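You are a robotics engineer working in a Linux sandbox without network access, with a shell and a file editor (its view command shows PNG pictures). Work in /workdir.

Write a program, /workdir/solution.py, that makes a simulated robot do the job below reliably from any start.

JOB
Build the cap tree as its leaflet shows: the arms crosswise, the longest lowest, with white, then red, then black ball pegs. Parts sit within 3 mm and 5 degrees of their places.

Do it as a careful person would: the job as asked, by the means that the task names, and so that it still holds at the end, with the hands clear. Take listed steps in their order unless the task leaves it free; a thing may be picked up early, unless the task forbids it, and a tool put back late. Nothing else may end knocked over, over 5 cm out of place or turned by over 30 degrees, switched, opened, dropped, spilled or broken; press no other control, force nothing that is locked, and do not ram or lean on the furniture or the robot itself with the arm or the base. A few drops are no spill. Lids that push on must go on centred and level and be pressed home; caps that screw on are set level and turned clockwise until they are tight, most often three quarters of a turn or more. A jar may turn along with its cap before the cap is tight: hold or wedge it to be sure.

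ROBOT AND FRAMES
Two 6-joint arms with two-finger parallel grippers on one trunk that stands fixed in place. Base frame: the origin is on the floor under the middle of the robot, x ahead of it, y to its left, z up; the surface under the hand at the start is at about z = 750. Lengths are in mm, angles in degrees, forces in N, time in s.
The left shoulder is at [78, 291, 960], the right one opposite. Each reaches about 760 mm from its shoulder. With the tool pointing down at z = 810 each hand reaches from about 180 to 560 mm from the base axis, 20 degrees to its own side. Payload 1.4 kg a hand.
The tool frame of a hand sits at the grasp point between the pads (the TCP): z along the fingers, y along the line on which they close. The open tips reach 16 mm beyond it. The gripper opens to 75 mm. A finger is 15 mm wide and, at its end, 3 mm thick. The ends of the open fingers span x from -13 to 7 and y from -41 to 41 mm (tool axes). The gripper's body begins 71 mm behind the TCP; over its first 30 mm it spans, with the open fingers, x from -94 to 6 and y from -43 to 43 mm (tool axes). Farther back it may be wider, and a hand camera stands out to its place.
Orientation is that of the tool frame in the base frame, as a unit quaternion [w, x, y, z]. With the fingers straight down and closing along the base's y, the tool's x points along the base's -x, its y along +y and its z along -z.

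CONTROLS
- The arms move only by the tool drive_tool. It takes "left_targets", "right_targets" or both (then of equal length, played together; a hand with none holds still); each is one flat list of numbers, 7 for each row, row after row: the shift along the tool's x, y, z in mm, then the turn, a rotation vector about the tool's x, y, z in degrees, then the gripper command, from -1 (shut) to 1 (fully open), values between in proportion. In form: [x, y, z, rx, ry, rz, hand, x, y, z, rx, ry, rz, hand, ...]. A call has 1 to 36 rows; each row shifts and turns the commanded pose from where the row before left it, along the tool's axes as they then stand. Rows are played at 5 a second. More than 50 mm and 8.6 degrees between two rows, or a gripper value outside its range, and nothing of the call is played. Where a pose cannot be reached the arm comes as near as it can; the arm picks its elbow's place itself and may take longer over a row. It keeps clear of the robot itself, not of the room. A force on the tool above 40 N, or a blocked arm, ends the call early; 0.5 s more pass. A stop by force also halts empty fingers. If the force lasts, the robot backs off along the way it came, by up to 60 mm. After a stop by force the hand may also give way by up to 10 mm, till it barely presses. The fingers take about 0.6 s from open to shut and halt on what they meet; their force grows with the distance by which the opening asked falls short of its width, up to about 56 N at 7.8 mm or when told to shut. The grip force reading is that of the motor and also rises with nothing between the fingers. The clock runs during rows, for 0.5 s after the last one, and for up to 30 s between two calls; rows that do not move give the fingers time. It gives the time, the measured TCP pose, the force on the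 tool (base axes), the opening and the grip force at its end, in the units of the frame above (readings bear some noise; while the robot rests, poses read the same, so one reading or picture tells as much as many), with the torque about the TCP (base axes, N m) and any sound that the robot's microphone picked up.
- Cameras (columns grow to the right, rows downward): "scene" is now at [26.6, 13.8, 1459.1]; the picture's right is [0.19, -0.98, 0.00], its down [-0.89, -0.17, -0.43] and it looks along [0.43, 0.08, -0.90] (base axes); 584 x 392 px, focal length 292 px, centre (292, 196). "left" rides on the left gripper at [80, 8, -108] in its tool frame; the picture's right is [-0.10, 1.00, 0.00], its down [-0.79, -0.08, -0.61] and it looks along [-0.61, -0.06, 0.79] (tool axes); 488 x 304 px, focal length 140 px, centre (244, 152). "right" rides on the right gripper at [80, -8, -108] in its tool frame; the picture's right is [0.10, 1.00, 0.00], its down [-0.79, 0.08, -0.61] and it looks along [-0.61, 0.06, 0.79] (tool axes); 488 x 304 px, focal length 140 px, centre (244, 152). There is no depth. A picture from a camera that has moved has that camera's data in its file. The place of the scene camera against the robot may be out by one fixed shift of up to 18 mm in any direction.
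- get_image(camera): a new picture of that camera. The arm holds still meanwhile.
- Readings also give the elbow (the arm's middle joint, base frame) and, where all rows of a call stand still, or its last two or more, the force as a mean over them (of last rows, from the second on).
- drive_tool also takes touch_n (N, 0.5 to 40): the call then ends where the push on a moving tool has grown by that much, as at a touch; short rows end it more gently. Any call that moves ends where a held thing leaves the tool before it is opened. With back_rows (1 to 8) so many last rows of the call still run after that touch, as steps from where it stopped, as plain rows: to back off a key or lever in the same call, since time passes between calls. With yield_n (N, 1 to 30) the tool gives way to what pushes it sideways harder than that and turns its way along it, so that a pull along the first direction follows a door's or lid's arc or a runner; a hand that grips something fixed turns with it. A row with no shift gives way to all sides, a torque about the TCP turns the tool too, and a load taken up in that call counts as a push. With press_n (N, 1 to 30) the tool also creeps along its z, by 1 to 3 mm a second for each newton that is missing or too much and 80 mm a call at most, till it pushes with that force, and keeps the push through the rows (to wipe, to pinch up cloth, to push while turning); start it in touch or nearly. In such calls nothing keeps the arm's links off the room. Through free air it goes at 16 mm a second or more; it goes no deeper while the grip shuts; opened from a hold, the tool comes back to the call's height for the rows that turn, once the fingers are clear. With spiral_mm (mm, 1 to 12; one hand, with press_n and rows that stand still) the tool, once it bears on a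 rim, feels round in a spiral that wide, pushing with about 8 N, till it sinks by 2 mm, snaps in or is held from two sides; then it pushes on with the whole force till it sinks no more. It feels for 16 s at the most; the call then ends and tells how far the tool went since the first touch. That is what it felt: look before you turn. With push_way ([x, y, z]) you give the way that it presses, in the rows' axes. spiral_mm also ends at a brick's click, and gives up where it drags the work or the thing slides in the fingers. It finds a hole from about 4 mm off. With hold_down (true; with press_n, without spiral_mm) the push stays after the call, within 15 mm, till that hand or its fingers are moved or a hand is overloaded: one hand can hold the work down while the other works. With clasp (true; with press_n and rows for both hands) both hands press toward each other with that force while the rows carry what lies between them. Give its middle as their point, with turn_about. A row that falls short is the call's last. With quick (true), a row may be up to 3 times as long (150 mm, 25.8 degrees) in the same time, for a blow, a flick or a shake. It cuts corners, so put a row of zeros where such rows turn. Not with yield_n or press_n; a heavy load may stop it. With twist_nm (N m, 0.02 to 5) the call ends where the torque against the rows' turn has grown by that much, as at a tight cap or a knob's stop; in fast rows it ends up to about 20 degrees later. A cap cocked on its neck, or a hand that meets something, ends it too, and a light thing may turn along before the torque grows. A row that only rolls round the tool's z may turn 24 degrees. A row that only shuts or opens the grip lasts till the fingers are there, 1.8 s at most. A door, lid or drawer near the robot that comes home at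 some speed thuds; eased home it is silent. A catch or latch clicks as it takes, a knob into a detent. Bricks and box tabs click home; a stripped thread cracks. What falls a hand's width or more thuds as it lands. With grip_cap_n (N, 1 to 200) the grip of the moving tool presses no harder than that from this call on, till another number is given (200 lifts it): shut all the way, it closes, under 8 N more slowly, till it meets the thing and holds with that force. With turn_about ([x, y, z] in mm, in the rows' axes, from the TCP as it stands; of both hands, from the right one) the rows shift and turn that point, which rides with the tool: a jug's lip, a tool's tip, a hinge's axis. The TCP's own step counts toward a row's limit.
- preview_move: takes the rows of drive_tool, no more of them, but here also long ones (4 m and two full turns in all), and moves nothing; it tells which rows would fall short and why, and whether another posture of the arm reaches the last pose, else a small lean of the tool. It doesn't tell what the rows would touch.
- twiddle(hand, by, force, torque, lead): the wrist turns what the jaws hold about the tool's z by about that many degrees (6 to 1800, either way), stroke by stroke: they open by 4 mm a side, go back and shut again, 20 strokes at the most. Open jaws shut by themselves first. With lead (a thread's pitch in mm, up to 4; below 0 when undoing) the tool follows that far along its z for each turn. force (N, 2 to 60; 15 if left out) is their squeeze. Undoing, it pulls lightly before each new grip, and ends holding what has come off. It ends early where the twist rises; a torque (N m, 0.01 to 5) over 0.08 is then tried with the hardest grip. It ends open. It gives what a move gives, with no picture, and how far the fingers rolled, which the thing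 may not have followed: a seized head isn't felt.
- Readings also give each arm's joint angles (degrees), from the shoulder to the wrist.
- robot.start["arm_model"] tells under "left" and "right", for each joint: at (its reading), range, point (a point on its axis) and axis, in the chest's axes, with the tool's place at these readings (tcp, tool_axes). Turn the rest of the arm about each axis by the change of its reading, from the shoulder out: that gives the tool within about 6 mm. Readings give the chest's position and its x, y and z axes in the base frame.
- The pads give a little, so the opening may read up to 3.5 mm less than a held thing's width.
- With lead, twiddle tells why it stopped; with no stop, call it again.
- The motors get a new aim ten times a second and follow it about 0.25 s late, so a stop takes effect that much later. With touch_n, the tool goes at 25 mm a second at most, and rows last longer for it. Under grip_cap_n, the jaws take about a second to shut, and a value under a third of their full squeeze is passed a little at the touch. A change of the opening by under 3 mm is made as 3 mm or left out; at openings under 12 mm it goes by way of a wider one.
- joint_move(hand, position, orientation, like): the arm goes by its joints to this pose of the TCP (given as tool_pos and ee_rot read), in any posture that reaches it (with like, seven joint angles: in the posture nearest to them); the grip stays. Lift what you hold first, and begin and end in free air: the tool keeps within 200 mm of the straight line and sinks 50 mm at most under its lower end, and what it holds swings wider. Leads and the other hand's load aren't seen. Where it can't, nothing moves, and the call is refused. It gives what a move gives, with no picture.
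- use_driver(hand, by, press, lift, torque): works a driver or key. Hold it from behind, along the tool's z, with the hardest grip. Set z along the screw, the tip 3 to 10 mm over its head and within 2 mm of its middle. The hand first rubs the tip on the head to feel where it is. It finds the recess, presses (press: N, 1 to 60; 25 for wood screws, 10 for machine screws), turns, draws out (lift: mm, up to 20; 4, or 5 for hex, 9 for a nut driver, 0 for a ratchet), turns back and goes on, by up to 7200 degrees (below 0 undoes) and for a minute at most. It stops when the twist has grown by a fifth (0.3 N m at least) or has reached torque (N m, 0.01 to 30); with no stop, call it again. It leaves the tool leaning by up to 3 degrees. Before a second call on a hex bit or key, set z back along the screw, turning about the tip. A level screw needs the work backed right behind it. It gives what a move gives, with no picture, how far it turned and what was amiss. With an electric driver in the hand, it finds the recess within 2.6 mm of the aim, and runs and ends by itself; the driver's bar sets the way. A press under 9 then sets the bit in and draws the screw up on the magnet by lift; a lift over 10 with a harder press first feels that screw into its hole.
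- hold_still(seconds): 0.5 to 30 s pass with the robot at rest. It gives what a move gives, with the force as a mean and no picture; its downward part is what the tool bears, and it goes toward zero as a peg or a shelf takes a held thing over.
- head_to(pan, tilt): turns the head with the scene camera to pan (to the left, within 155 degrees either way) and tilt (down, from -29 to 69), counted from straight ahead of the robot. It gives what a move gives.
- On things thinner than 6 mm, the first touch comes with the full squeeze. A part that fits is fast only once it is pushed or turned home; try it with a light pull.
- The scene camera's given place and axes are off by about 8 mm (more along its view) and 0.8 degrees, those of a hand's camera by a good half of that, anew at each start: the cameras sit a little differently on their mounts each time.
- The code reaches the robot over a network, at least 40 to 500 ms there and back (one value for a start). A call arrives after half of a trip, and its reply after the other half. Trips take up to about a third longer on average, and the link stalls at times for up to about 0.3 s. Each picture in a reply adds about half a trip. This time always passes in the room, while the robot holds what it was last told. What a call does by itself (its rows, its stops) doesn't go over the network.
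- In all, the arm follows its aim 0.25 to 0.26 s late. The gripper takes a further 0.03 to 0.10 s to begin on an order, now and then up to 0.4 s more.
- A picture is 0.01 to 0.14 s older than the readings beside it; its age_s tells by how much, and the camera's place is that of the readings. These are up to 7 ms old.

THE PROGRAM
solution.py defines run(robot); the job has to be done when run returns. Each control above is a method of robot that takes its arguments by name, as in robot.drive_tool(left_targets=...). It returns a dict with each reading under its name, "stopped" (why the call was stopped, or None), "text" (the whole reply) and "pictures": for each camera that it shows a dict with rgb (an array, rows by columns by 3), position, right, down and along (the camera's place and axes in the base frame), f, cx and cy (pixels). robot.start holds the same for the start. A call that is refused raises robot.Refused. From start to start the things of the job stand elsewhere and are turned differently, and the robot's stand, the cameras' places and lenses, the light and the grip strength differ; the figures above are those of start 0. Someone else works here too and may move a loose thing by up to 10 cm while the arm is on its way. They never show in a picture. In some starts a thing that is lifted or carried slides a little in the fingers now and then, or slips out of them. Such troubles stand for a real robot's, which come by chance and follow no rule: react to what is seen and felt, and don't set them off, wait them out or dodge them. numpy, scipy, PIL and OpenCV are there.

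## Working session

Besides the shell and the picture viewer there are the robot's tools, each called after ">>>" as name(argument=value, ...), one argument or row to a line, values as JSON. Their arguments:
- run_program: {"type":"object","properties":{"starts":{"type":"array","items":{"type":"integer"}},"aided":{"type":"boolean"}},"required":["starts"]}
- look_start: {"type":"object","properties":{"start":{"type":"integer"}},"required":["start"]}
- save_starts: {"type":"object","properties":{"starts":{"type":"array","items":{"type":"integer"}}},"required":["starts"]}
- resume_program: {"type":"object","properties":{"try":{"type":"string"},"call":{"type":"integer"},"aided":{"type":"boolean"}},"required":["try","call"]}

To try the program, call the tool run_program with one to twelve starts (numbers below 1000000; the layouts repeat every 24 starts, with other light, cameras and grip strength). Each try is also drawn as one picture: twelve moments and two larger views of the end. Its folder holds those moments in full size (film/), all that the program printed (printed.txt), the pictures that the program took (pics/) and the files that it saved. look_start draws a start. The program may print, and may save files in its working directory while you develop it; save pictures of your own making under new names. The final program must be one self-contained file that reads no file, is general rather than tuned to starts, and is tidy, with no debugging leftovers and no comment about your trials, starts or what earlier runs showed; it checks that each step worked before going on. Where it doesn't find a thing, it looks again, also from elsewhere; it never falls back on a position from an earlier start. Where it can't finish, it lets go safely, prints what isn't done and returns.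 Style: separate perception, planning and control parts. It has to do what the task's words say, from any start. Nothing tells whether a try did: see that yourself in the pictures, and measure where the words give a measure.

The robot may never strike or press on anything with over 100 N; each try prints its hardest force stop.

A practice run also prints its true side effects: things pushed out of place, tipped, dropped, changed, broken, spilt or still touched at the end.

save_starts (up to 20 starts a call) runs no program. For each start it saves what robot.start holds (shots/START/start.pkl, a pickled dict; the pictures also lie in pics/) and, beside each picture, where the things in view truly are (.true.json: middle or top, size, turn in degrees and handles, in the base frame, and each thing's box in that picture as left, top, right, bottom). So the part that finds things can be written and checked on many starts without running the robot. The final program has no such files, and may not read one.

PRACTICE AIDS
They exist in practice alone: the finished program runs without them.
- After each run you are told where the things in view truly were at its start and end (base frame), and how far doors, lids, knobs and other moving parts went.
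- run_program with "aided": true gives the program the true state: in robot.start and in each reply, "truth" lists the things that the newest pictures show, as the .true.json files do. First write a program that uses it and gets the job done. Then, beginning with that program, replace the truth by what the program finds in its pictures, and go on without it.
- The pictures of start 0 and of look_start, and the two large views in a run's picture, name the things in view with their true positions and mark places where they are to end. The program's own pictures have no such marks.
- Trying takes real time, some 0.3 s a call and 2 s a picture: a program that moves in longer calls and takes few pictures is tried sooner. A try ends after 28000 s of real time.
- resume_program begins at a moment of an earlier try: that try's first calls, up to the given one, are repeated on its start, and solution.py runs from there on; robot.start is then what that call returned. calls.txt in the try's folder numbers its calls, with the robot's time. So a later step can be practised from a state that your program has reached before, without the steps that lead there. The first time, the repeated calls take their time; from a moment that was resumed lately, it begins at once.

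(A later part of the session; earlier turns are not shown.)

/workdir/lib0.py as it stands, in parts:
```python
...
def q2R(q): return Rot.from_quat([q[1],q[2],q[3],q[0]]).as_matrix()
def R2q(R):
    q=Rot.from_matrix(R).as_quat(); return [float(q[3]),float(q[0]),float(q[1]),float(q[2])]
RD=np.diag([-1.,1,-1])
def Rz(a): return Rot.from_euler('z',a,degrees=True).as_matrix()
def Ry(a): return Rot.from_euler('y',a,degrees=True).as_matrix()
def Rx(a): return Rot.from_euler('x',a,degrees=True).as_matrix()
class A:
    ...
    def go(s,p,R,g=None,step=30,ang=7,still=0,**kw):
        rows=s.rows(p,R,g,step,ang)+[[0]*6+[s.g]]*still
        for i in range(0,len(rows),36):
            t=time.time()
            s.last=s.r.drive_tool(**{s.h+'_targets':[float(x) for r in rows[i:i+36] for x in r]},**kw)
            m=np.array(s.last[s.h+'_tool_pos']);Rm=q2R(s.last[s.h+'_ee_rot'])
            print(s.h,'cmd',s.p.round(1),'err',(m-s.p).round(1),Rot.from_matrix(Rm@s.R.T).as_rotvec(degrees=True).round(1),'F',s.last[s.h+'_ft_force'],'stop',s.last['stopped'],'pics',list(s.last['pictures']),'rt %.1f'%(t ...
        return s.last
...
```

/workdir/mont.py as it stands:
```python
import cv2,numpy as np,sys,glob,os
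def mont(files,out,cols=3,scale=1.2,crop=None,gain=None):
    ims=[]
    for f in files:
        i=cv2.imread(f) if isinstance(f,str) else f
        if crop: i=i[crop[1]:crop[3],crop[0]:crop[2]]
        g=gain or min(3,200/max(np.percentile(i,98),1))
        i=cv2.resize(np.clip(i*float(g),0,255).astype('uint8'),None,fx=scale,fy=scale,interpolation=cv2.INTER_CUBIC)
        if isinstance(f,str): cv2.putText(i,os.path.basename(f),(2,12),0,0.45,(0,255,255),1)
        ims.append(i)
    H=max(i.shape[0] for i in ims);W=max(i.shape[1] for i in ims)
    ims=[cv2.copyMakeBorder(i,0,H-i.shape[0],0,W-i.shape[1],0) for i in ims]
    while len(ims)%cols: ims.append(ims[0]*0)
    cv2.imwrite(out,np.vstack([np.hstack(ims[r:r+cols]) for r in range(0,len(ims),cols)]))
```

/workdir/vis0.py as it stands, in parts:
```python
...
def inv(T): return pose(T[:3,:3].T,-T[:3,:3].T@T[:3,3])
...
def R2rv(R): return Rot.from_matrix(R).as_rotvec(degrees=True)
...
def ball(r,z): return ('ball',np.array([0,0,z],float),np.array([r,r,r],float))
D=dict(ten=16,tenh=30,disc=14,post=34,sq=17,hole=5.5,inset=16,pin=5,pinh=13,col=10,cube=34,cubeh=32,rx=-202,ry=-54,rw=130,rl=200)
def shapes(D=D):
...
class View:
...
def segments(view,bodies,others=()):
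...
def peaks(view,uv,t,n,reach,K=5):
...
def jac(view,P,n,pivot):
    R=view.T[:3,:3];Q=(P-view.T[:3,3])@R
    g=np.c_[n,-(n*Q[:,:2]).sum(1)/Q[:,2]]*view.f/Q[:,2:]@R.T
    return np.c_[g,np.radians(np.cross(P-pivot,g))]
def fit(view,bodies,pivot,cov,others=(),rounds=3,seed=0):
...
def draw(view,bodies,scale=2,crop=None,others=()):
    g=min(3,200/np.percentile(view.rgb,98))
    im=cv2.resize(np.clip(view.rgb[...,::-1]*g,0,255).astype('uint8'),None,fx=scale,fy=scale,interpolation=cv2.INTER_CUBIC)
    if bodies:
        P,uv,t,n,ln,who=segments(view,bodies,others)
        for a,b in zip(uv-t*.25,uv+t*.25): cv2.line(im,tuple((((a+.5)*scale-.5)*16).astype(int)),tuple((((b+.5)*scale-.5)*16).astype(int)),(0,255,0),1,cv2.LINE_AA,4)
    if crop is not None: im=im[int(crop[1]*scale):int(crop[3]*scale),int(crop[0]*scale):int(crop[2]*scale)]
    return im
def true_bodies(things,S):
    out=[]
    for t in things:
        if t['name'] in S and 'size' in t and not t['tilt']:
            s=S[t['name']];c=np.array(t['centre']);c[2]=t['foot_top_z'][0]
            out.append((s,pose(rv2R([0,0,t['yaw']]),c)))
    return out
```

```bash
cd /workdir; cat > cal4.py <<'E'
import pickle,sys
from vis0 import *
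from lib0 import *
from scipy.optimize import least_squares
np.set_printoptions(suppress=True,linewidth=220)
def chain(h,q):
    s=1 if h=='left' else -1
    q1,q2,_,q4,q5,q6,q7=q;A=[];P=[]
    p=np.array([60,300*s,960.]);A.append([0,0,-s]);P.append(p)
    R=Rz(-s*q1); p=p+R@[20,0,0];A.append(R[:,1]);P.append(p)
    R=R@Ry(q2); p=p+R@[0,0,264];A.append(R[:,1]);P.append(p)
    R=R@Ry(q4-90); p=p+R@[245,0,60];A.append(R[:,1]);P.append(p)
    R=R@Ry(q5-90); p=p+R@[0,0,-74];A.append(s*R[:,0]);P.append(p)
    R=R@Rx(s*(q6-90));A.append(s*R[:,2]);P.append(p); R=R@Rz(s*q7)
    return np.array(A,float),np.array(P),R,p+R@[-44,0,-166.3]
def torque(A,P,R):
    ms=[(1,(P[1]+P[2])/2,1.2),(2,(P[2]+P[3])/2,.9),(3,(P[3]+P[4])/2,.45),(4,P[4]+R@[0,0,-10],.35),(5,P[4]+R@[-10,0,-75],.6)]
    t=np.zeros(6)
    for k,c,m in ms:
        t[:k+1]+=(np.cross(c-P[:k+1],[0,0,-9.81*m/1000])*A[:k+1]).sum(1)
    return t
for run in sys.argv[1:]:
  things,res=pickle.load(open(f'runs/{run}/fit2.pkl','rb'))
  for h in ('left','right'):
    D_=[x for x in res if x[0]==h]
    rows={k:[] for k in 'mjgbdstl'};y=[];qp=None;dirn=np.zeros(6);W=[]
    for x in D_:
        q=np.array(x[1][h+'_joint angles']);A,P,R,tcp=chain(h,q);c=x[2][:3,3];Rt=R@RD
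        if qp is not None:
            dq=(q-qp)[[0,1,3,4,5,6]];dirn=np.where(abs(dq)>.3,np.sign(dq),dirn)
        qp=q
        J=np.vstack([np.radians(np.cross(A,c-P)).T,A.T]);t=torque(A,P,R)
        rows['m'].append(np.kron(np.eye(2),Rt));rows['j'].append(J);rows['g'].append(J*t);rows['d'].append(J*dirn);rows['s'].append(J*np.tanh(t/.05))
        rows['b'].append(np.block([[np.eye(3),np.radians(np.cross(np.eye(3),c-P[0])).T],[np.zeros((3,3)),np.eye(3)]]))
        rows['t'].append(np.vstack([np.eye(3),np.zeros((3,3))]))
        rows['l'].append(J*np.radians(q[[0,1,3,4,5,6]]-[0,30,90,50,90,0]))
        y.append(np.r_[x[3][:3,3]-c,R2rv(x[3][:3,:3]@x[2][:3,:3].T)])
        W.append(np.linalg.cholesky(np.linalg.inv(np.linalg.inv(x[4]['info'])*4+np.diag([.4,.4,.4,.05,.05,.05])**2)).T)
    y=np.array(y);W=np.array(W)
    pr=dict(m=[4,4,4,.5,.5,.5],j=[3]*6,g=[1]*6,d=[.5]*6,s=[1]*6,b=[10]*3+[2]*3,t=[10]*3,l=[1]*6)
    for kind in ('mjb','mjg','mjgt','mjgd','mjgs','mjgl','mjgtsd'):
        X=np.concatenate([np.array(rows[k]) for k in kind],2);s=np.concatenate([pr[k] for k in kind])
        o=least_squares(lambda p:np.r_[np.einsum('nij,nj->ni',W,X@p-y).ravel(),p/s],np.zeros(len(s)),loss='soft_l1',f_scale=2)
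        r=X@o.x-y
        print(run[-7:],h[0],kind.ljust(6),'%4d'%o.cost,np.sqrt((r**2).mean(0)).round(2),*[k+str(v.round(1 if k in 'mjbt' else 2)) for k,v in zip(kind,np.split(o.x,np.cumsum([len(pr[k]) for k in kind]))) if k!='m'] if kind in('mjg','mjgtsd') else '')
E
python3 cal4.py 006_start8 006_start9 006_start18
```

```text
_start8 l mjb     172 [0.95 1.05 0.78 0.14 0.17 0.14]
_start8 l mjg     759 [2.74 3.51 2.76 0.69 0.55 0.24] j[ 0.7 -2.4  7.2 -4.2  0.5  3.6] g[ 0.    0.15 -0.94  1.17  0.13 -0.04]
_start8 l mjgt    550 [1.87 1.64 2.43 0.46 0.36 0.28]
_start8 l mjgd    737 [2.67 3.49 2.7  0.68 0.53 0.24]
_start8 l mjgs    738 [2.74 3.45 2.68 0.68 0.54 0.24]
_start8 l mjgl    709 [2.91 3.33 2.7  0.62 0.53 0.3 ]
_start8 l mjgtsd  481 [1.8  1.5  2.37 0.41 0.37 0.27] j[-0.5 -1.1  1.1 -4.   0.7  2.6] g[-0.    0.08  0.02  0.28 -1.68 -0.04] t[-12.   -1.8   2.6] s[ 0.    0.33  0.12  0.06  0.14 -0.96] d[-0.1  -0.09 -0.06  0.02 -0.11 -0.08]
_start8 r mjb     146 [0.78 0.9  0.59 0.11 0.14 0.12]
_start8 r mjg     378 [1.15 1.6  1.87 0.27 0.29 0.19] j[-0.7  0.8 -4.7  2.1 -0.8 -2.5] g[0.   0.04 0.63 0.49 0.29 0.03]
_start8 r mjgt    351 [1.31 1.11 1.74 0.23 0.3  0.19]
_start8 r mjgd    359 [1.14 1.46 1.88 0.25 0.29 0.2 ]
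_start8 r mjgs    360 [1.08 1.56 1.85 0.26 0.23 0.19]
_start8 r mjgl    357 [1.06 1.68 1.93 0.26 0.28 0.18]
_start8 r mjgtsd  310 [1.22 1.07 1.78 0.22 0.25 0.19] j[-0.8 -0.1 -1.5  1.8 -0.8 -2.6] g[0.   0.07 0.18 0.78 0.94 0.04] t[2.1 3.5 0.1] s[ 0.   -0.01 -0.16  0.22  0.04  0.82] d[-0.04 -0.01  0.02  0.03 -0.05  0.07]
_start9 l mjb     173 [1.57 1.18 1.47 0.18 0.33 0.18]
_start9 l mjg     488 [2.71 1.96 2.27 0.4  0.63 0.26] j[-0.8  0.3  3.2 -0.9 -1.5  0.5] g[ 0.   -0.02 -0.53  0.27 -2.36 -1.98]
_start9 l mjgt    456 [3.18 2.32 2.3  0.42 0.67 0.26]
_start9 l mjgd    421 [2.57 1.81 2.12 0.36 0.59 0.21]
_start9 l mjgs    373 [2.41 1.76 2.15 0.32 0.54 0.19]
_start9 l mjgl    370 [2.63 1.69 2.13 0.32 0.56 0.19]
_start9 l mjgtsd  337 [2.71 1.8  2.09 0.3  0.58 0.17] j[-0.4 -0.4  2.6  0.1 -1.4  0.8] g[ 0.   -0.03 -0.6   0.77 -1.28 -0.08] t[ 1.6  0.3 -5.2] s[-0.    0.42  0.27 -0.03 -0.05 -2.19] d[-0.08 -0.13 -0.04 -0.02  0.   -0.07]
_start9 r mjb     312 [0.93 1.19 1.68 0.22 0.32 0.19]
_start9 r mjg     511 [1.63 1.32 2.87 0.25 0.44 0.25] j[-0.1  0.8 -0.8  0.9  1.4 -0.7] g[-0.   -0.01  0.01  0.54 -1.09  0.41]
_start9 r mjgt    472 [2.12 1.32 2.97 0.23 0.52 0.22]
_start9 r mjgd    490 [1.68 1.31 2.91 0.24 0.44 0.24]
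_start9 r mjgs    509 [1.6  1.32 2.88 0.25 0.43 0.24]
_start9 r mjgl    476 [1.29 1.35 2.61 0.24 0.36 0.26]
_start9 r mjgtsd  459 [2.13 1.27 2.99 0.22 0.52 0.21] j[ 0.2 -0.1  0.5  0.6  1.2 -0.5] g[ 0.    0.03 -0.09  0.63 -0.33  0.04] t[ 4.6 -0.4 -0.2] s[-0.   -0.02  0.06 -0.   -0.02  0.16] d[-0.05 -0.03  0.    0.04 -0.04 -0.08]
start18 l mjb     204 [1.67 1.36 1.72 0.18 0.31 0.17]
start18 l mjg     375 [3.   3.25 2.38 0.38 0.52 0.18] j[ 0.7 -1.4  4.9 -1.3  0.5  1.5] g[-0.    0.14 -0.95  1.69  2.79 -0.63]
start18 l mjgt    261 [2.03 1.84 1.98 0.32 0.39 0.18]
start18 l mjgd    343 [2.86 3.31 2.46 0.35 0.51 0.15]
start18 l mjgs    314 [2.91 3.21 2.08 0.36 0.5  0.15]
start18 l mjgl    327 [2.73 3.06 2.05 0.35 0.46 0.17]
start18 l mjgtsd  181 [2.1  1.66 1.88 0.25 0.39 0.13] j[ 0.2 -0.8 -0.9  0.5  0.8  0.9] g[-0.    0.07 -0.2   0.14  0.54 -0.05] t[-5.  -0.6 -9.6] s[-0.    0.22 -0.1   0.03  0.06 -1.18] d[-0.07 -0.1  -0.05 -0.1  -0.04  0.01]
start18 r mjb     173 [1.01 0.81 0.43 0.13 0.22 0.14]
start18 r mjg     292 [1.35 1.34 2.08 0.17 0.29 0.17] j[-0.4  1.  -5.1  1.9  1.  -2.1] g[-0.    0.02  0.76  0.22  0.57  0.27]
start18 r mjgt    252 [1.41 0.87 1.83 0.16 0.33 0.16]
start18 r mjgd    268 [1.38 1.17 2.07 0.16 0.3  0.16]
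start18 r mjgs    284 [1.34 1.32 2.01 0.18 0.26 0.17]
start18 r mjgl    283 [1.26 1.27 2.06 0.18 0.28 0.19]
start18 r mjgtsd  226 [1.49 0.74 1.84 0.16 0.33 0.15] j[-0.2  0.1 -1.6  1.2  0.9 -1.9] g[0.   0.06 0.36 0.3  0.49 0.01] t[3.8 2.4 2.5] s[-0.    0.01 -0.18  0.11  0.1   0.18] d[-0.09 -0.    0.02  0.   -0.05 -0.04]
```

```bash
cd /workdir; cat > dim1.py <<'E'
import json,glob
from vis0 import *
from mont import mont
th=[]
for c in ('scene','left','right'): th+=json.load(open(f'shots/2/pics/000_{c}.true.json'))['things']
th=list({(t['name'],tuple(t['centre'])):t for t in th if 'size' in t}.values())
S=shapes();B=true_bodies(th,S)
poly=np.array([[100,304],[100,215],[135,195],[203,125],[215,125],[213,215],[277,205],[271,125],[286,125],[360,195],[400,215],[400,304]],np.int32)
ims=[]
for n,cr in (('023_right',(150,40,300,140)),('028_right',(200,0,350,100)),('028_right',(200,40,350,140)),('038_left',(160,80,310,180)),('041_left',(160,50,310,150)),('046_left',(160,20,310,120)),('054_left',(160,55,310,170)),('033_right',(100,0,400,200)),('013_right',(170,35,320,145))):
    pic=json.load(open(f'runs/005_start2/pics/{n}.json'));pic['rgb']=cv2.imread(f'runs/005_start2/pics/{n}.png')[...,::-1]
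    v=View(pic);m=np.zeros(v.free.shape,np.uint8);cv2.fillPoly(m,[poly],1);v.free=m==0
    f=fit(v,B,v.T[:3,3]+v.T[:3,2]*100,np.diag([6,6,6,2,2,2.])**2,rounds=4);v.T=inv(f['X'])@v.T;print(n,f['q'],f['d'].round(1))
    ims.append(draw(v,B,4*150/(cr[2]-cr[0]),cr))
mont(ims,'v/a.png',3,1,gain=1)
E
python3 dim1.py
```

```text
023_right 0.5342895287409177 [ 2.9  1.9 -6.3 -1.8  1.1  1.6]
028_right 0.5613914447499232 [ 3.7  3.  -7.8 -2.4  1.4  0.9]
028_right 0.5613914447499232 [ 3.7  3.  -7.8 -2.4  1.4  0.9]
038_left 0.5051367510315014 [-7.  -2.6  5.5 -1.4 -2.6  1.1]
041_left 0.43923486626232694 [-6.  -2.8  4.3 -1.  -2.   1.4]
046_left 0.4569816432982341 [-8.6 -4.8  4.2 -2.5 -1.8  1.4]
054_left 0.5692226616899506 [-6.1 -0.1  5.9 -3.2 -1.6 -0.2]
033_right 0.6062031796971745 [ 1.1 -0.  -2.4 -2.2  1.4  1.8]
013_right 0.5449610071351774 [ 1.   0.  -8.   0.4  1.3  2.1]
```

View /workdir/v/a.png

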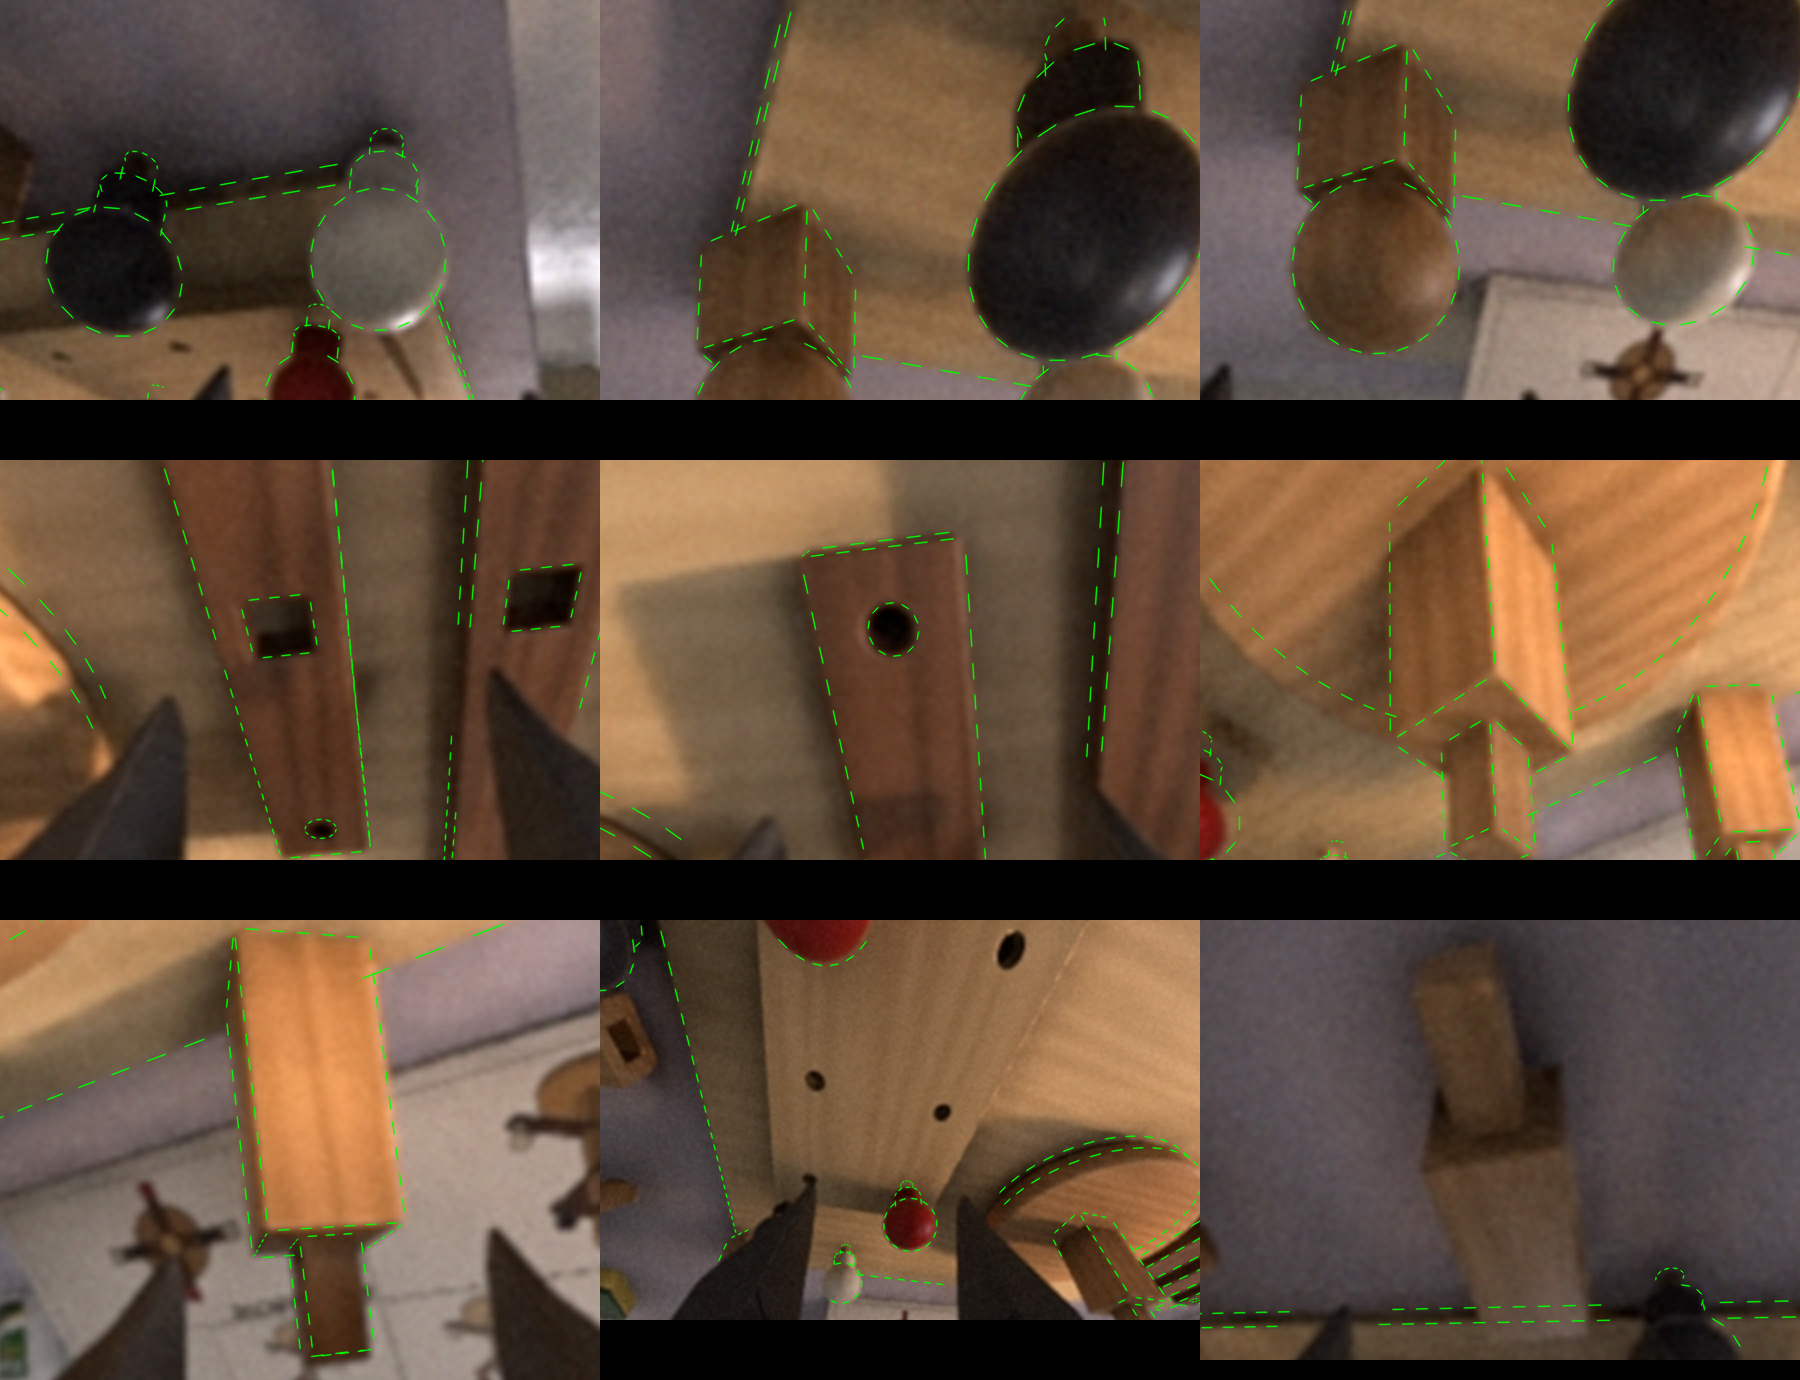

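```bash
cd /workdir; cat > dim2.py <<'E'
import json,glob,pickle
from vis0 import *
poly=np.array([[100,304],[100,215],[135,195],[203,125],[215,125],[213,215],[277,205],[271,125],[286,125],[360,195],[400,215],[400,304]],np.int32)
def mk(pic,T=None):
    v=View(pic,T);m=np.zeros(v.free.shape,np.uint8);cv2.fillPoly(m,[poly],1);v.free=m==0;return v
th=[]
for c in ('scene','left','right'): th+=json.load(open(f'shots/2/pics/000_{c}.true.json'))['things']
th=list({(t['name'],tuple(t['centre'])):t for t in th if 'size' in t}.values())
S=shapes();B=true_bodies(th,S);V=[]
for n in sorted(glob.glob('runs/005_start2/pics/0*.png')):
    if '/000' in n: continue
    pic=json.load(open(n[:-3]+'json'));pic['rgb']=cv2.imread(n)[...,::-1];v=mk(pic)
    f=fit(v,B,v.T[:3,3]+v.T[:3,2]*100,np.diag([6,6,6,2,2,2.])**2,rounds=4);v.T=inv(f['X'])@v.T;V.append((v,th))
for run in ('006_start8','006_start9','006_start18'):
    things,res=pickle.load(open(f'runs/{run}/fit2.pkl','rb'))
    V+=[(mk(x[5],x[3]),things) for x in res[::2]]
D2=dict(D)
def score(D,names,maxd):
    S=shapes(D);tot=[]
    for v,th in V:
        B=true_bodies(th,S)
        for b in B:
            if any(b[0] is S[n] for n in names) and np.linalg.norm(b[1][:3,3]+[0,0,b[0][2]]-v.T[:3,3])<maxd:
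                oth=[x for x in B if x is not b and np.linalg.norm(x[1][:3,3]-b[1][:3,3])<150]
                P,uv,t,n,ln,_=segments(v,[b],oth)
                if len(P)<15: continue
                pos,st=peaks(v,uv,t,n,4,3);st=st**2/(st**2+.06**2);J=jac(v,P,n,b[1][:3,3])*[1.5,1.5,1.5,.5,.5,.5];z=np.zeros(6)
                for sig in (1.2,.9,.7,.5,.5):
                    e=st*np.exp(-.5*(((J@z)[:,None]-pos)/sig)**2);r=e/(.15+e.sum(1,keepdims=True));W=r.sum(1)/sig**2
                    z=np.linalg.solve(J.T*W@J+np.eye(6),J.T@((r*pos).sum(1)/sig**2))
                tot.append(e.max(1).mean())
    return np.mean(tot)*1000
A=['long arm','medium arm','short arm']
for k,vals,names,md in [('disc',[8,10,11,12,13,14,16],['tree foot'],300),('tenh',[26,28,29,30,31,32,34],['tree foot','trunk block'],260),('ten',[14,15,15.5,16,16.5,17,18],['tree foot','trunk block'],230),('post',[32,33,34,35,36],['tree foot'],260),('inset',[14,15,16,17,18],A,260),('sq',[15,16,16.5,17,17.5,18],A,260),('hole',[4,4.5,5,5.5,6],A,260),('col',[8,9,9.5,10,10.5,11],['ball peg'],220),('pinh',[10,11,12,13,14,15],['ball peg'],220),('pin',[3.5,4,4.5,5,5.5],['ball peg'],220),('cubeh',[28,30,31,32,34],['tree top'],300),('cube',[32,33,34,35,36],['tree top'],300)]:
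    sc=[score({**D2,k:x},names,md) for x in vals];D2[k]=vals[int(np.argmax(sc))];print(k,{a:round(b) for a,b in zip(vals,sc)},flush=True)
E
python3 dim2.py
```

```text
disc {8: 397, 10: 390, 11: 387, 12: 389, 13: 394, 14: 397, 16: 416}
tenh {26: 400, 28: 409, 29: 439, 30: 454, 31: 471, 32: 491, 34: 459}
ten {14: 425, 15: 451, 15.5: 463, 16: 458, 16.5: 438, 17: 413, 18: 362}
post {32: 365, 33: 386, 34: 379, 35: 349, 36: 323}
inset {14: 630, 15: 634, 16: 630, 17: 632, 18: 600}
sq {15: 620, 16: 633, 16.5: 636, 17: 634, 17.5: 629, 18: 622}
hole {4: 646, 4.5: 681, 5: 673, 5.5: 636, 6: 607}
col {8: 449, 9: 458, 9.5: 472, 10: 485, 10.5: 511, 11: 522}
pinh {10: 478, 11: 492, 12: 502, 13: 522, 14: 517, 15: 491}
pin {3.5: 538, 4: 535, 4.5: 529, 5: 522, 5.5: 512}
cubeh {28: 509, 30: 531, 31: 584, 32: 588, 34: 514}
cube {32: 575, 33: 611, 34: 588, 35: 545, 36: 499}
```

```bash
cd /workdir; sed -i "s/disc=14/disc=16/; s/tenh=30/tenh=32/; s/hole=5.5/hole=4.7/; s/pin=5,/pin=4.2,/; s/col=10,/col=11,/" vis0.py
sed -i "s/^            print(s.h,'cmd'/            if VERB: print(s.h,'cmd'/; s/^RD=np.diag/VERB=False\nRD=np.diag/" lib0.py
cat >> lib0.py <<'E'
def jm(robot,a,p,R):
    r=robot.joint_move(hand=a.h,position=[float(x) for x in p],orientation=R2q(R));a.last=r
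    a.p=np.array(r[a.h+'_tool_pos']);a.R=q2R(r[a.h+'_ee_rot']);return r
E
cat lib0.py > solution.py; cat >> solution.py <<'E'
def run(robot):
    L=A(robot,'left');R=A(robot,'right');log=[];out=open('out.txt','w')
    def shot(c):
        r=robot.hold_still(seconds=.5);log.append((r,robot.get_image(camera=c)))
    robot.head_to(pan=0,tilt=62)
    L.go([300,300,990],RD);R.go([300,-300,990],RD)
    shot('scene')
    for g in (1,.5,0,-.5,-1,1):
        L.go(L.p,L.R,g,still=4);R.go(R.p,R.R,g,still=4);shot('left');shot('right')
    for z in (780,820,860,900,940,980):
      for y in (0,-100,-200,-300):
        for az in (0,90):
          Rr=Rz(az)@RD
          a=A(robot,'right');a.p=R.p.copy();a.R=R.R.copy()
          rows=a.rows([330,y,z],Rr,step=999,ang=999)+a.rows([60,y,z],Rr,step=10)
          r=robot.preview_move(right_targets=[float(x) for q in rows for x in q])
          print(z,y,az,r['text'][:260].replace('\n',' '),file=out)
    R.go([380,-190,980],Rz(70)@Ry(-45)@RD)
    for az in (0,45,-45,-90,-135):
        L.go([400,60,930],Rz(az)@RD);shot('right')
        if az in(0,-90): shot('scene')
    pickle.dump(log,open('log.pkl','wb'))
E
```

```text
(no output)
```

>>> run_program(
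  starts=[7],
)

```text
start 7: the program ran to its end; ended at 87 s after 109 calls; force stops 0; side effects: none; picture: runs/007_start7/film.png
truly, at the start (base frame, mm): tree foot middle [486.0, 59.0, 819.0], turned -61.0 degrees; long arm middle [515.0, 280.0, 765.0], turned 0.0 degrees; ball peg middle [471.0, -207.0, 788.0], turned -93.0 degrees; ball peg middle [549.0, -251.0, 780.0], turned 62.0 degrees; trunk block middle [689.0, -54.0, 810.0], turned -148.0 degrees; medium arm middle [515.0, 345.0, 765.0], turned 0.0 degrees; ball peg middle [534.0, -95.0, 790.0], turned -90.0 degrees; ball peg middle [409.0, -206.0, 788.0], turned -76.0 degrees; trunk block middle [640.0, -130.0, 810.0], turned -90.0 degrees; short arm middle [515.0, 215.0, 765.0], turned 0.0 degrees; ball peg middle [534.0, -170.0, 790.0], turned -90.0 degrees; ball peg middle [347.0, -251.0, 780.0], turned 121.0 degrees; tree top middle [646.0, -223.0, 796.0], turned -2.0 degrees; cap tree board middle [515.0, 70.0, 761.0], turned -90.0 degrees; lint roller roll middle [622.0, -557.0, 776.0], turned to 0.0 degrees (shut 0.0, open 360.0); cap brush middle [609.0, -378.0, 766.0], turned -62.0 degrees
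truly, at the end (base frame, mm): tree foot middle [486.0, 59.0, 819.0], turned -61.0 degrees; long arm middle [515.0, 280.0, 765.0], turned 0.0 degrees; ball peg middle [471.0, -207.0, 788.0], turned -93.0 degrees; ball peg middle [549.0, -251.0, 780.0], turned 62.0 degrees; trunk block middle [689.0, -54.0, 810.0], turned -148.0 degrees; medium arm middle [515.0, 345.0, 765.0], turned 0.0 degrees; ball peg middle [534.0, -95.0, 790.0], turned -90.0 degrees; ball peg middle [409.0, -206.0, 788.0], turned -76.0 degrees; trunk block middle [640.0, -130.0, 810.0], turned -90.0 degrees; short arm middle [515.0, 215.0, 765.0], turned 0.0 degrees; ball peg middle [534.0, -170.0, 790.0], turned -90.0 degrees; ball peg middle [347.0, -251.0, 780.0], turned 121.0 degrees; tree top middle [646.0, -223.0, 796.0], turned -2.0 degrees; cap tree board middle [515.0, 70.0, 761.0], turned -90.0 degrees; cap brush middle [609.0, -378.0, 766.0], turned -62.0 degrees
truly, parts that move: lint roller roll turns from 0 (shut) to 360 (open) degrees: 0 at the start, 0 to 0 on the way, 0 at the end
```

```bash
cd /workdir; head -3 runs/007_start7/out.txt; python3 - <<'E'
import re
for l in open('runs/007_start7/out.txt'):
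    m=re.search(r'row (\d+): ([^;]*)',l)
    print(l.split()[:3], (330-10*(int(m[1])-1),m[2][:22]) if m else l[12:60],end=' | ')
from mont import *
f=sorted(x for x in glob.glob('runs/007_start7/pics/*.png') if '/000' not in x)
print(len(f))
import cv2
def g(x):
    i=cv2.imread(x).astype(float)/255; return (np.clip(i**.55*1.1,0,1)*255).astype('uint8')
mont([g(x) for x in f[13:]+[f[0]]],'v/a.png',3,1.1,gain=1)
mont([g(x) for x in f[1:11]],'v/b.png',4,1.6,(110,100,390,260),gain=1)
E
```

```text
780 0 0 right hand would fall short: row 18, 19, 20, 21, 22, 23, 24, 25, 26, 27, 28 (row 18: the arm would meet the robot's body; short by 11.0 mm and 0.0 degrees; no clear posture reaches the last pose from here)
780 0 90 right hand would fall short: row 12, 13, 14, 15, 16, 17, 18, 19, 20, 21, 22, 23, 24, 25, 26, 27, 28 (row 12: the arm would meet the robot's body; short by 7.0 mm and 0.0 degrees; no clear posture reaches the last pose from here)
780 -100 0 right hand would fall short: row 18, 19, 20, 21, 22, 23, 24, 25, 26, 27, 28 (row 18: the arm would meet the robot's body; short by 11.0 mm and 0.0 degrees; no clear posture reaches the last pose from here)
['780', '0', '0'] (160, 'the arm would meet the') | ['780', '0', '90'] (220, 'the arm would meet the') | ['780', '-100', '0'] (160, 'the arm would meet the') | ['780', '-100', '90'] (220, 'the arm would meet the') | ['780', '-200', '0'] (170, 'the arm would meet the') | ['780', '-200', '90'] (220, 'the arm would meet the') | ['780', '-300', '0'] (190, 'the arm would meet the') | ['780', '-300', '90'] (220, 'the arm would meet the') | ['820', '0', '0'] (160, 'the arm would meet the') | ['820', '0', '90'] (210, 'the arm would meet the') | ['820', '-100', '0'] (160, 'the arm would meet the') | ['820', '-100', '90'] (210, 'the arm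 would meet the') | ['820', '-200', '0'] (160, 'the arm would meet the') | ['820', '-200', '90'] (210, 'the arm would meet the') | ['820', '-300', '0'] (220, 'the arm would meet the') | ['820', '-300', '90'] (210, 'the arm would meet the') | ['860', '0', '0'] (160, 'the arm would meet the') | ['860', '0', '90'] (200, 'the arm would meet the') | ['860', '-100', '0'] (160, 'the arm would meet the') | ['860', '-100', '90'] (200, 'the arm would meet the') | ['860', '-200', '0'] (160, 'the arm would meet the') | ['860', '-200', '90'] (200, 'the arm would meet the') | ['860', '-300', '0'] (220, 'the arm would meet the') | ['860', '-300', '90'] (200, 'the arm would meet the') | ['900', '0', '0'] (80, 'the arm would meet the') | ['900', '0', '90'] ry row is in reach
 | ['900', '-100', '0'] very row is in reach
 | ['900', '-100', '90'] every row is in reach
 | ['900', '-200', '0'] (110, 'the arm would meet the') | ['900', '-200', '90'] (120, 'the arm would meet the') | ['900', '-300', '0'] (210, 'the arm would meet the') | ['900', '-300', '90'] (180, 'the arm would meet the') | ['940', '0', '0'] (80, 'the arm would meet the') | ['940', '0', '90'] ry row is in reach
 | ['940', '-100', '0'] very row is in reach
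 | ['940', '-100', '90'] every row is in reach
 | ['940', '-200', '0'] (110, 'the arm would meet the') | ['940', '-200', '90'] (70, 'the arm would meet the') | ['940', '-300', '0'] (160, 'the arm would meet the') | ['940', '-300', '90'] (170, 'the arm would meet the') | ['980', '0', '0'] (80, 'the arm would meet the') | ['980', '0', '90'] (330, 'joint 4 at its end (1 ') | ['980', '-100', '0'] very row is in reach
 | ['980', '-100', '90'] every row is in reach
 | ['980', '-200', '0'] (90, 'the arm would meet the') | ['980', '-200', '90'] every row is in reach
 | ['980', '-300', '0'] (110, 'joint 4 at its end (1 ') | ['980', '-300', '90'] (160, 'the arm would meet the') | 20
```

View /workdir/v/a.png

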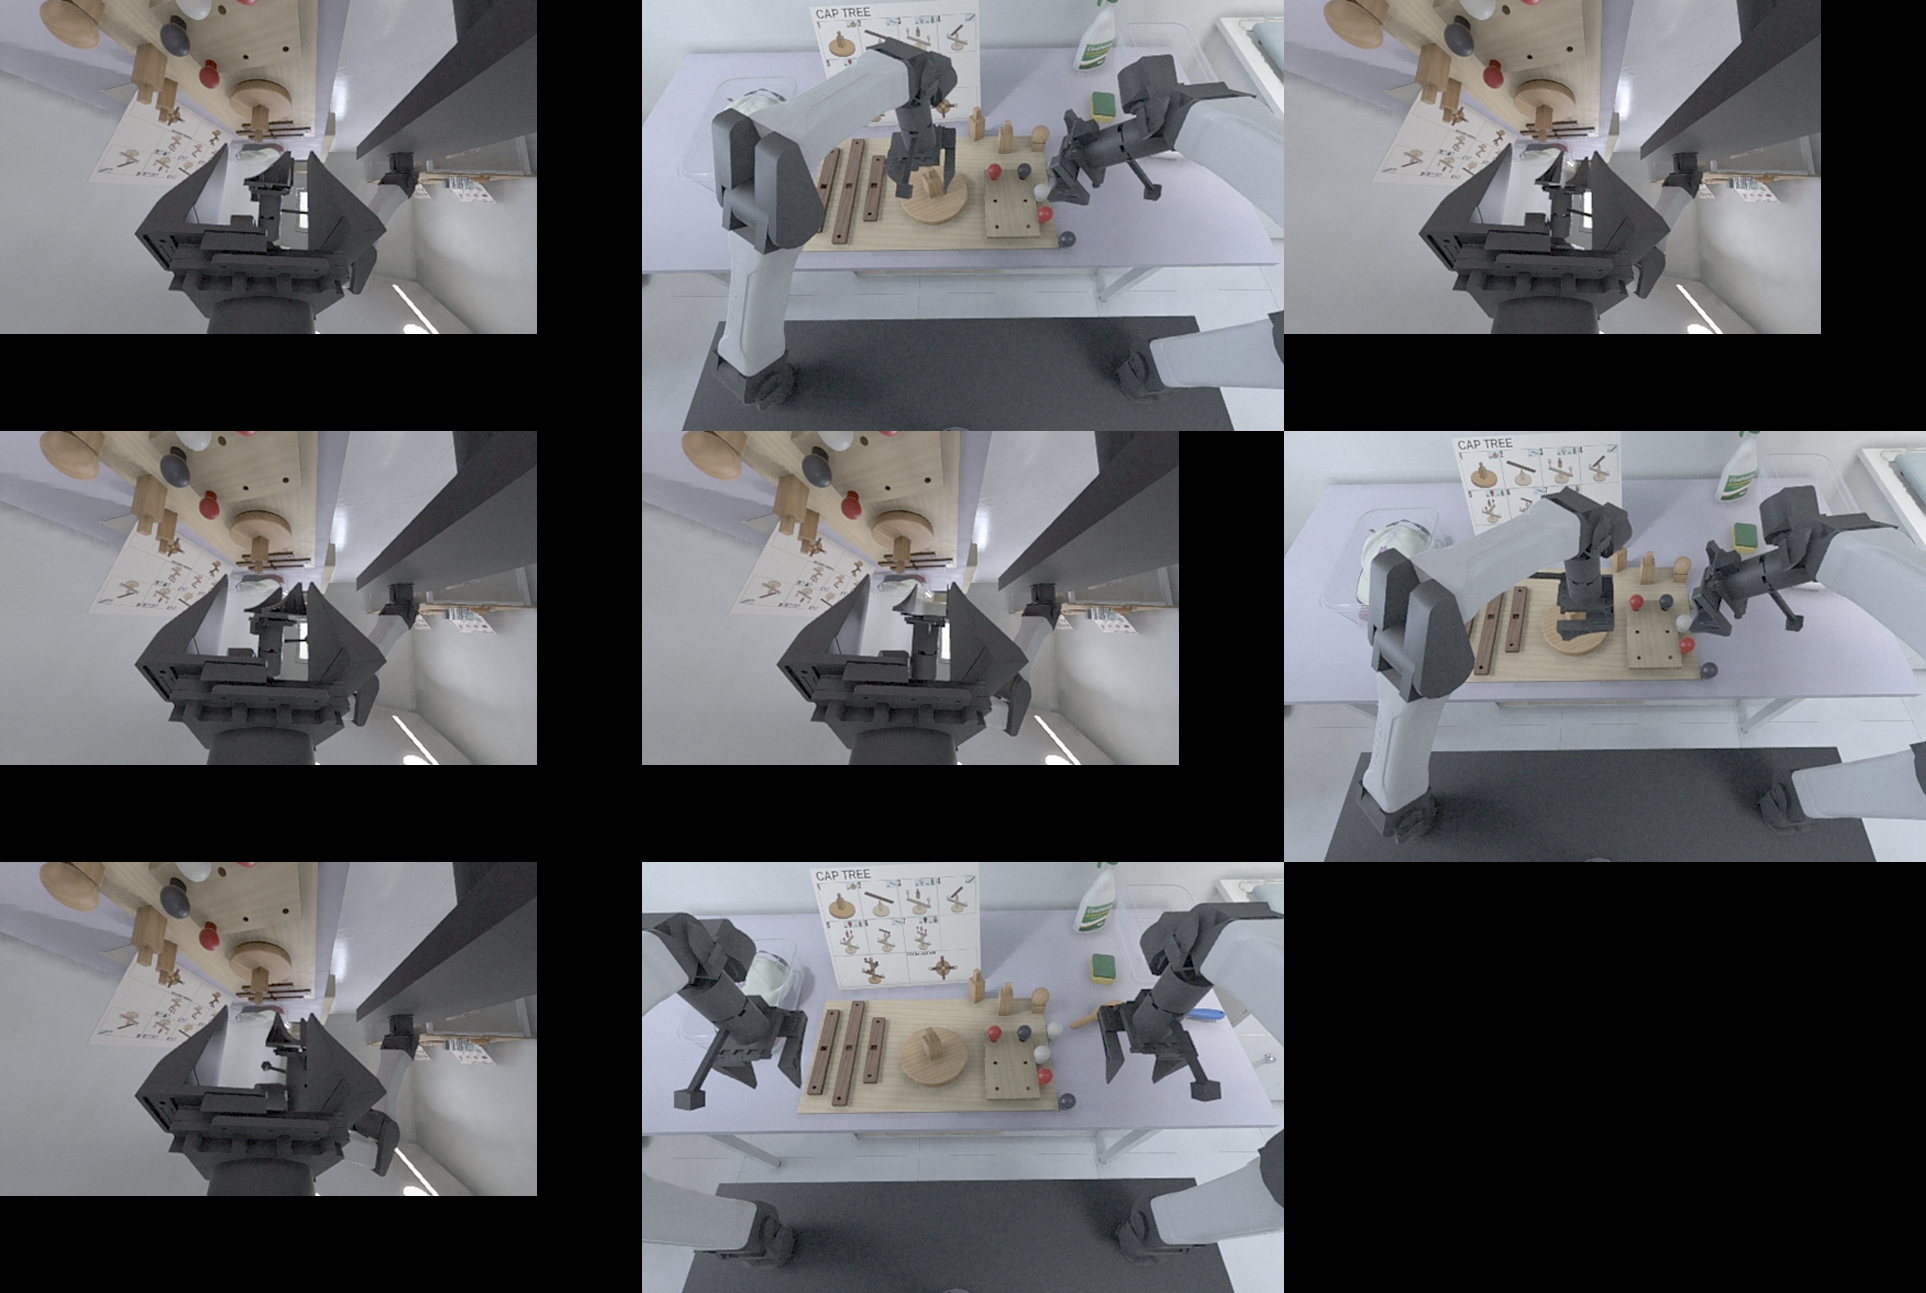

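View /workdir/v/b.png

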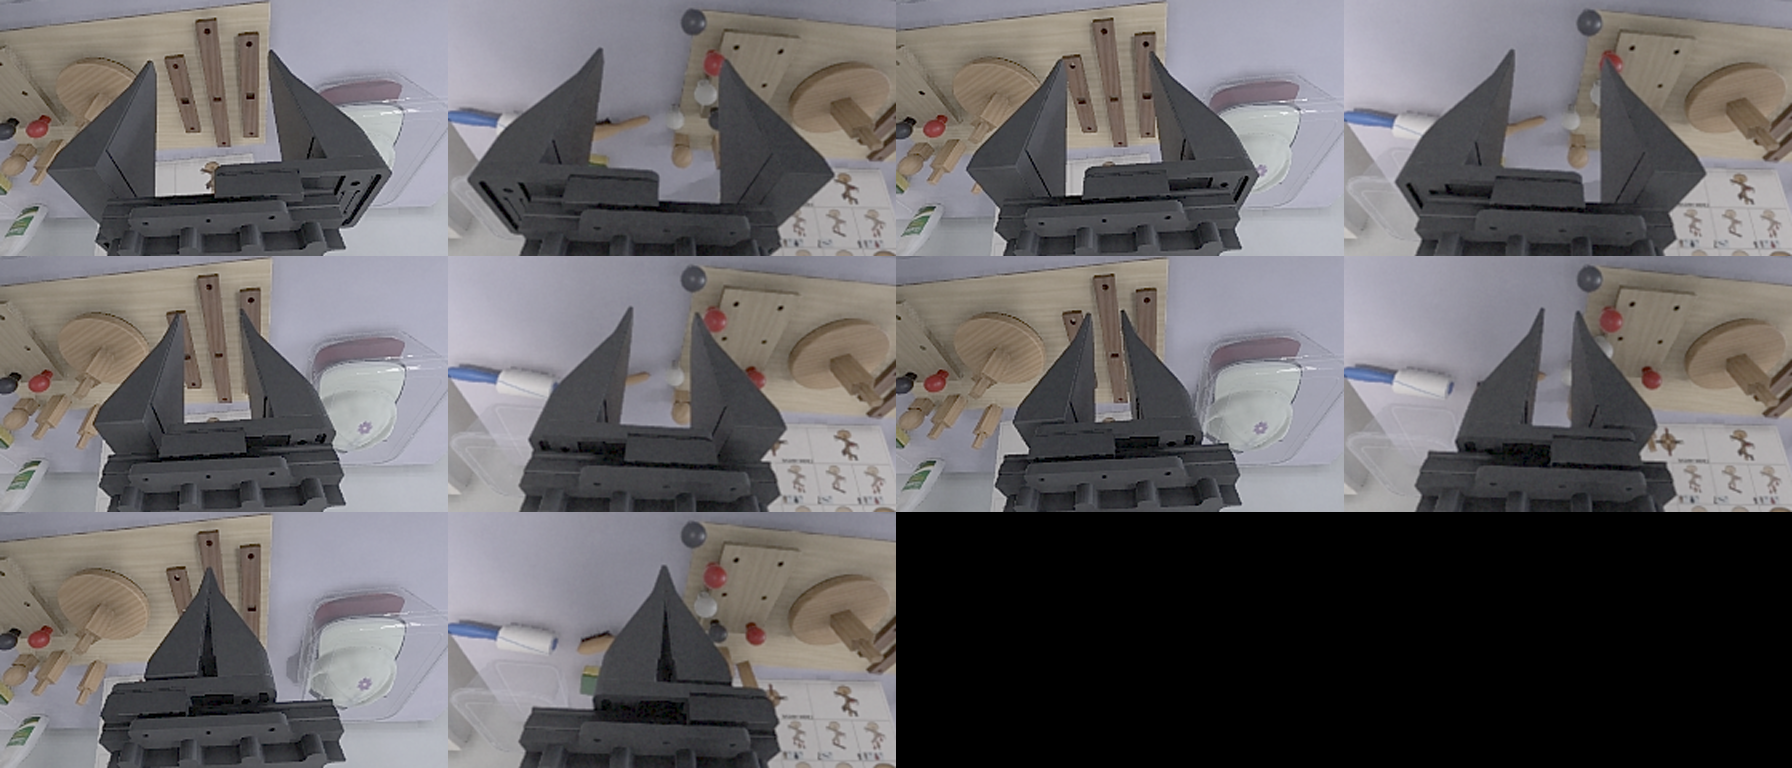

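```bash
cd /workdir; cat lib0.py > solution.py; cat >> solution.py <<'E'
def run(robot):
    L=A(robot,'left');R=A(robot,'right');log=[];out=open('out.txt','w')
    def shot(c):
        r=robot.hold_still(seconds=.5);log.append((r,robot.get_image(camera=c)))
    L.go([400,60,940],RD)
    R.go([330,-250,990],RD)
    R.go([360,-130,1040],Rz(70)@Ry(-75)@RD)
    for az in (0,-90,-45,-130,40):
        L.go([400,60,940],Rz(az)@RD);shot('right')
    R.go([300,-300,990],RD)
    # small steps: stiction
    for ax in range(3):
        for d in [2]*4+[-1]*6+[.5]*6:
            p=R.p.copy();p[ax]+=d;m0=np.array(R.last['right_tool_pos']);r=R.go(p,RD)
            print(ax,d,(np.array(r['right_tool_pos'])-m0).round(1),(np.array(r['right_tool_pos'])-p).round(1),r['right_ft_force'],file=out)
    # foot
    L.go([486,59,960],Rz(-61+90-90)@RD);shot('left')
    print(L.last['text'],file=out)
    pickle.dump(log,open('log.pkl','wb'))
E
```

```text
(no output)
```

>>> run_program(
  starts=[7],
  aided=true,
)

```text
start 7: the program ran to its end; ended at 84 s after 70 calls; force stops 0; side effects: none; picture: runs/008_start7/film.png
truly, at the start (base frame, mm): tree foot middle [486.0, 59.0, 819.0], turned -61.0 degrees; long arm middle [515.0, 280.0, 765.0], turned 0.0 degrees; ball peg middle [471.0, -207.0, 788.0], turned -93.0 degrees; ball peg middle [549.0, -251.0, 780.0], turned 62.0 degrees; trunk block middle [689.0, -54.0, 810.0], turned -148.0 degrees; medium arm middle [515.0, 345.0, 765.0], turned 0.0 degrees; ball peg middle [534.0, -95.0, 790.0], turned -90.0 degrees; ball peg middle [409.0, -206.0, 788.0], turned -76.0 degrees; trunk block middle [640.0, -130.0, 810.0], turned -90.0 degrees; short arm middle [515.0, 215.0, 765.0], turned 0.0 degrees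; ball peg middle [534.0, -170.0, 790.0], turned -90.0 degrees; ball peg middle [347.0, -251.0, 780.0], turned 121.0 degrees; tree top middle [646.0, -223.0, 796.0], turned -2.0 degrees; cap tree board middle [515.0, 70.0, 761.0], turned -90.0 degrees; lint roller roll middle [622.0, -557.0, 776.0], turned to 0.0 degrees (shut 0.0, open 360.0); cap brush middle [609.0, -378.0, 766.0], turned -62.0 degrees
truly, at the end (base frame, mm): tree foot middle [486.0, 59.0, 819.0], turned -61.0 degrees; long arm middle [515.0, 280.0, 765.0], turned 0.0 degrees; ball peg middle [471.0, -207.0, 788.0], turned -93.0 degrees; ball peg middle [549.0, -251.0, 780.0], turned 62.0 degrees; trunk block middle [689.0, -54.0, 810.0], turned -148.0 degrees; medium arm middle [515.0, 345.0, 765.0], turned 0.0 degrees; ball peg middle [534.0, -95.0, 790.0], turned -90.0 degrees; ball peg middle [409.0, -206.0, 788.0], turned -76.0 degrees; trunk block middle [640.0, -130.0, 810.0], turned -90.0 degrees; short arm middle [515.0, 215.0, 765.0], turned 0.0 degrees; ball peg middle [534.0, -170.0, 790.0], turned -90.0 degrees; ball peg middle [347.0, -251.0, 780.0], turned 121.0 degrees; tree top middle [646.0, -223.0, 796.0], turned -2.0 degrees; cap tree board middle [515.0, 70.0, 761.0], turned -90.0 degrees; cap brush middle [609.0, -378.0, 766.0], turned -62.0 degrees; cap tree leaflet middle [840.0, 146.0, 883.0], turned -86.0 degrees
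truly, parts that move: lint roller roll turns from 0 (shut) to 360 (open) degrees: 0 at the start, 0 to 0 on the way, 0 at the end
```

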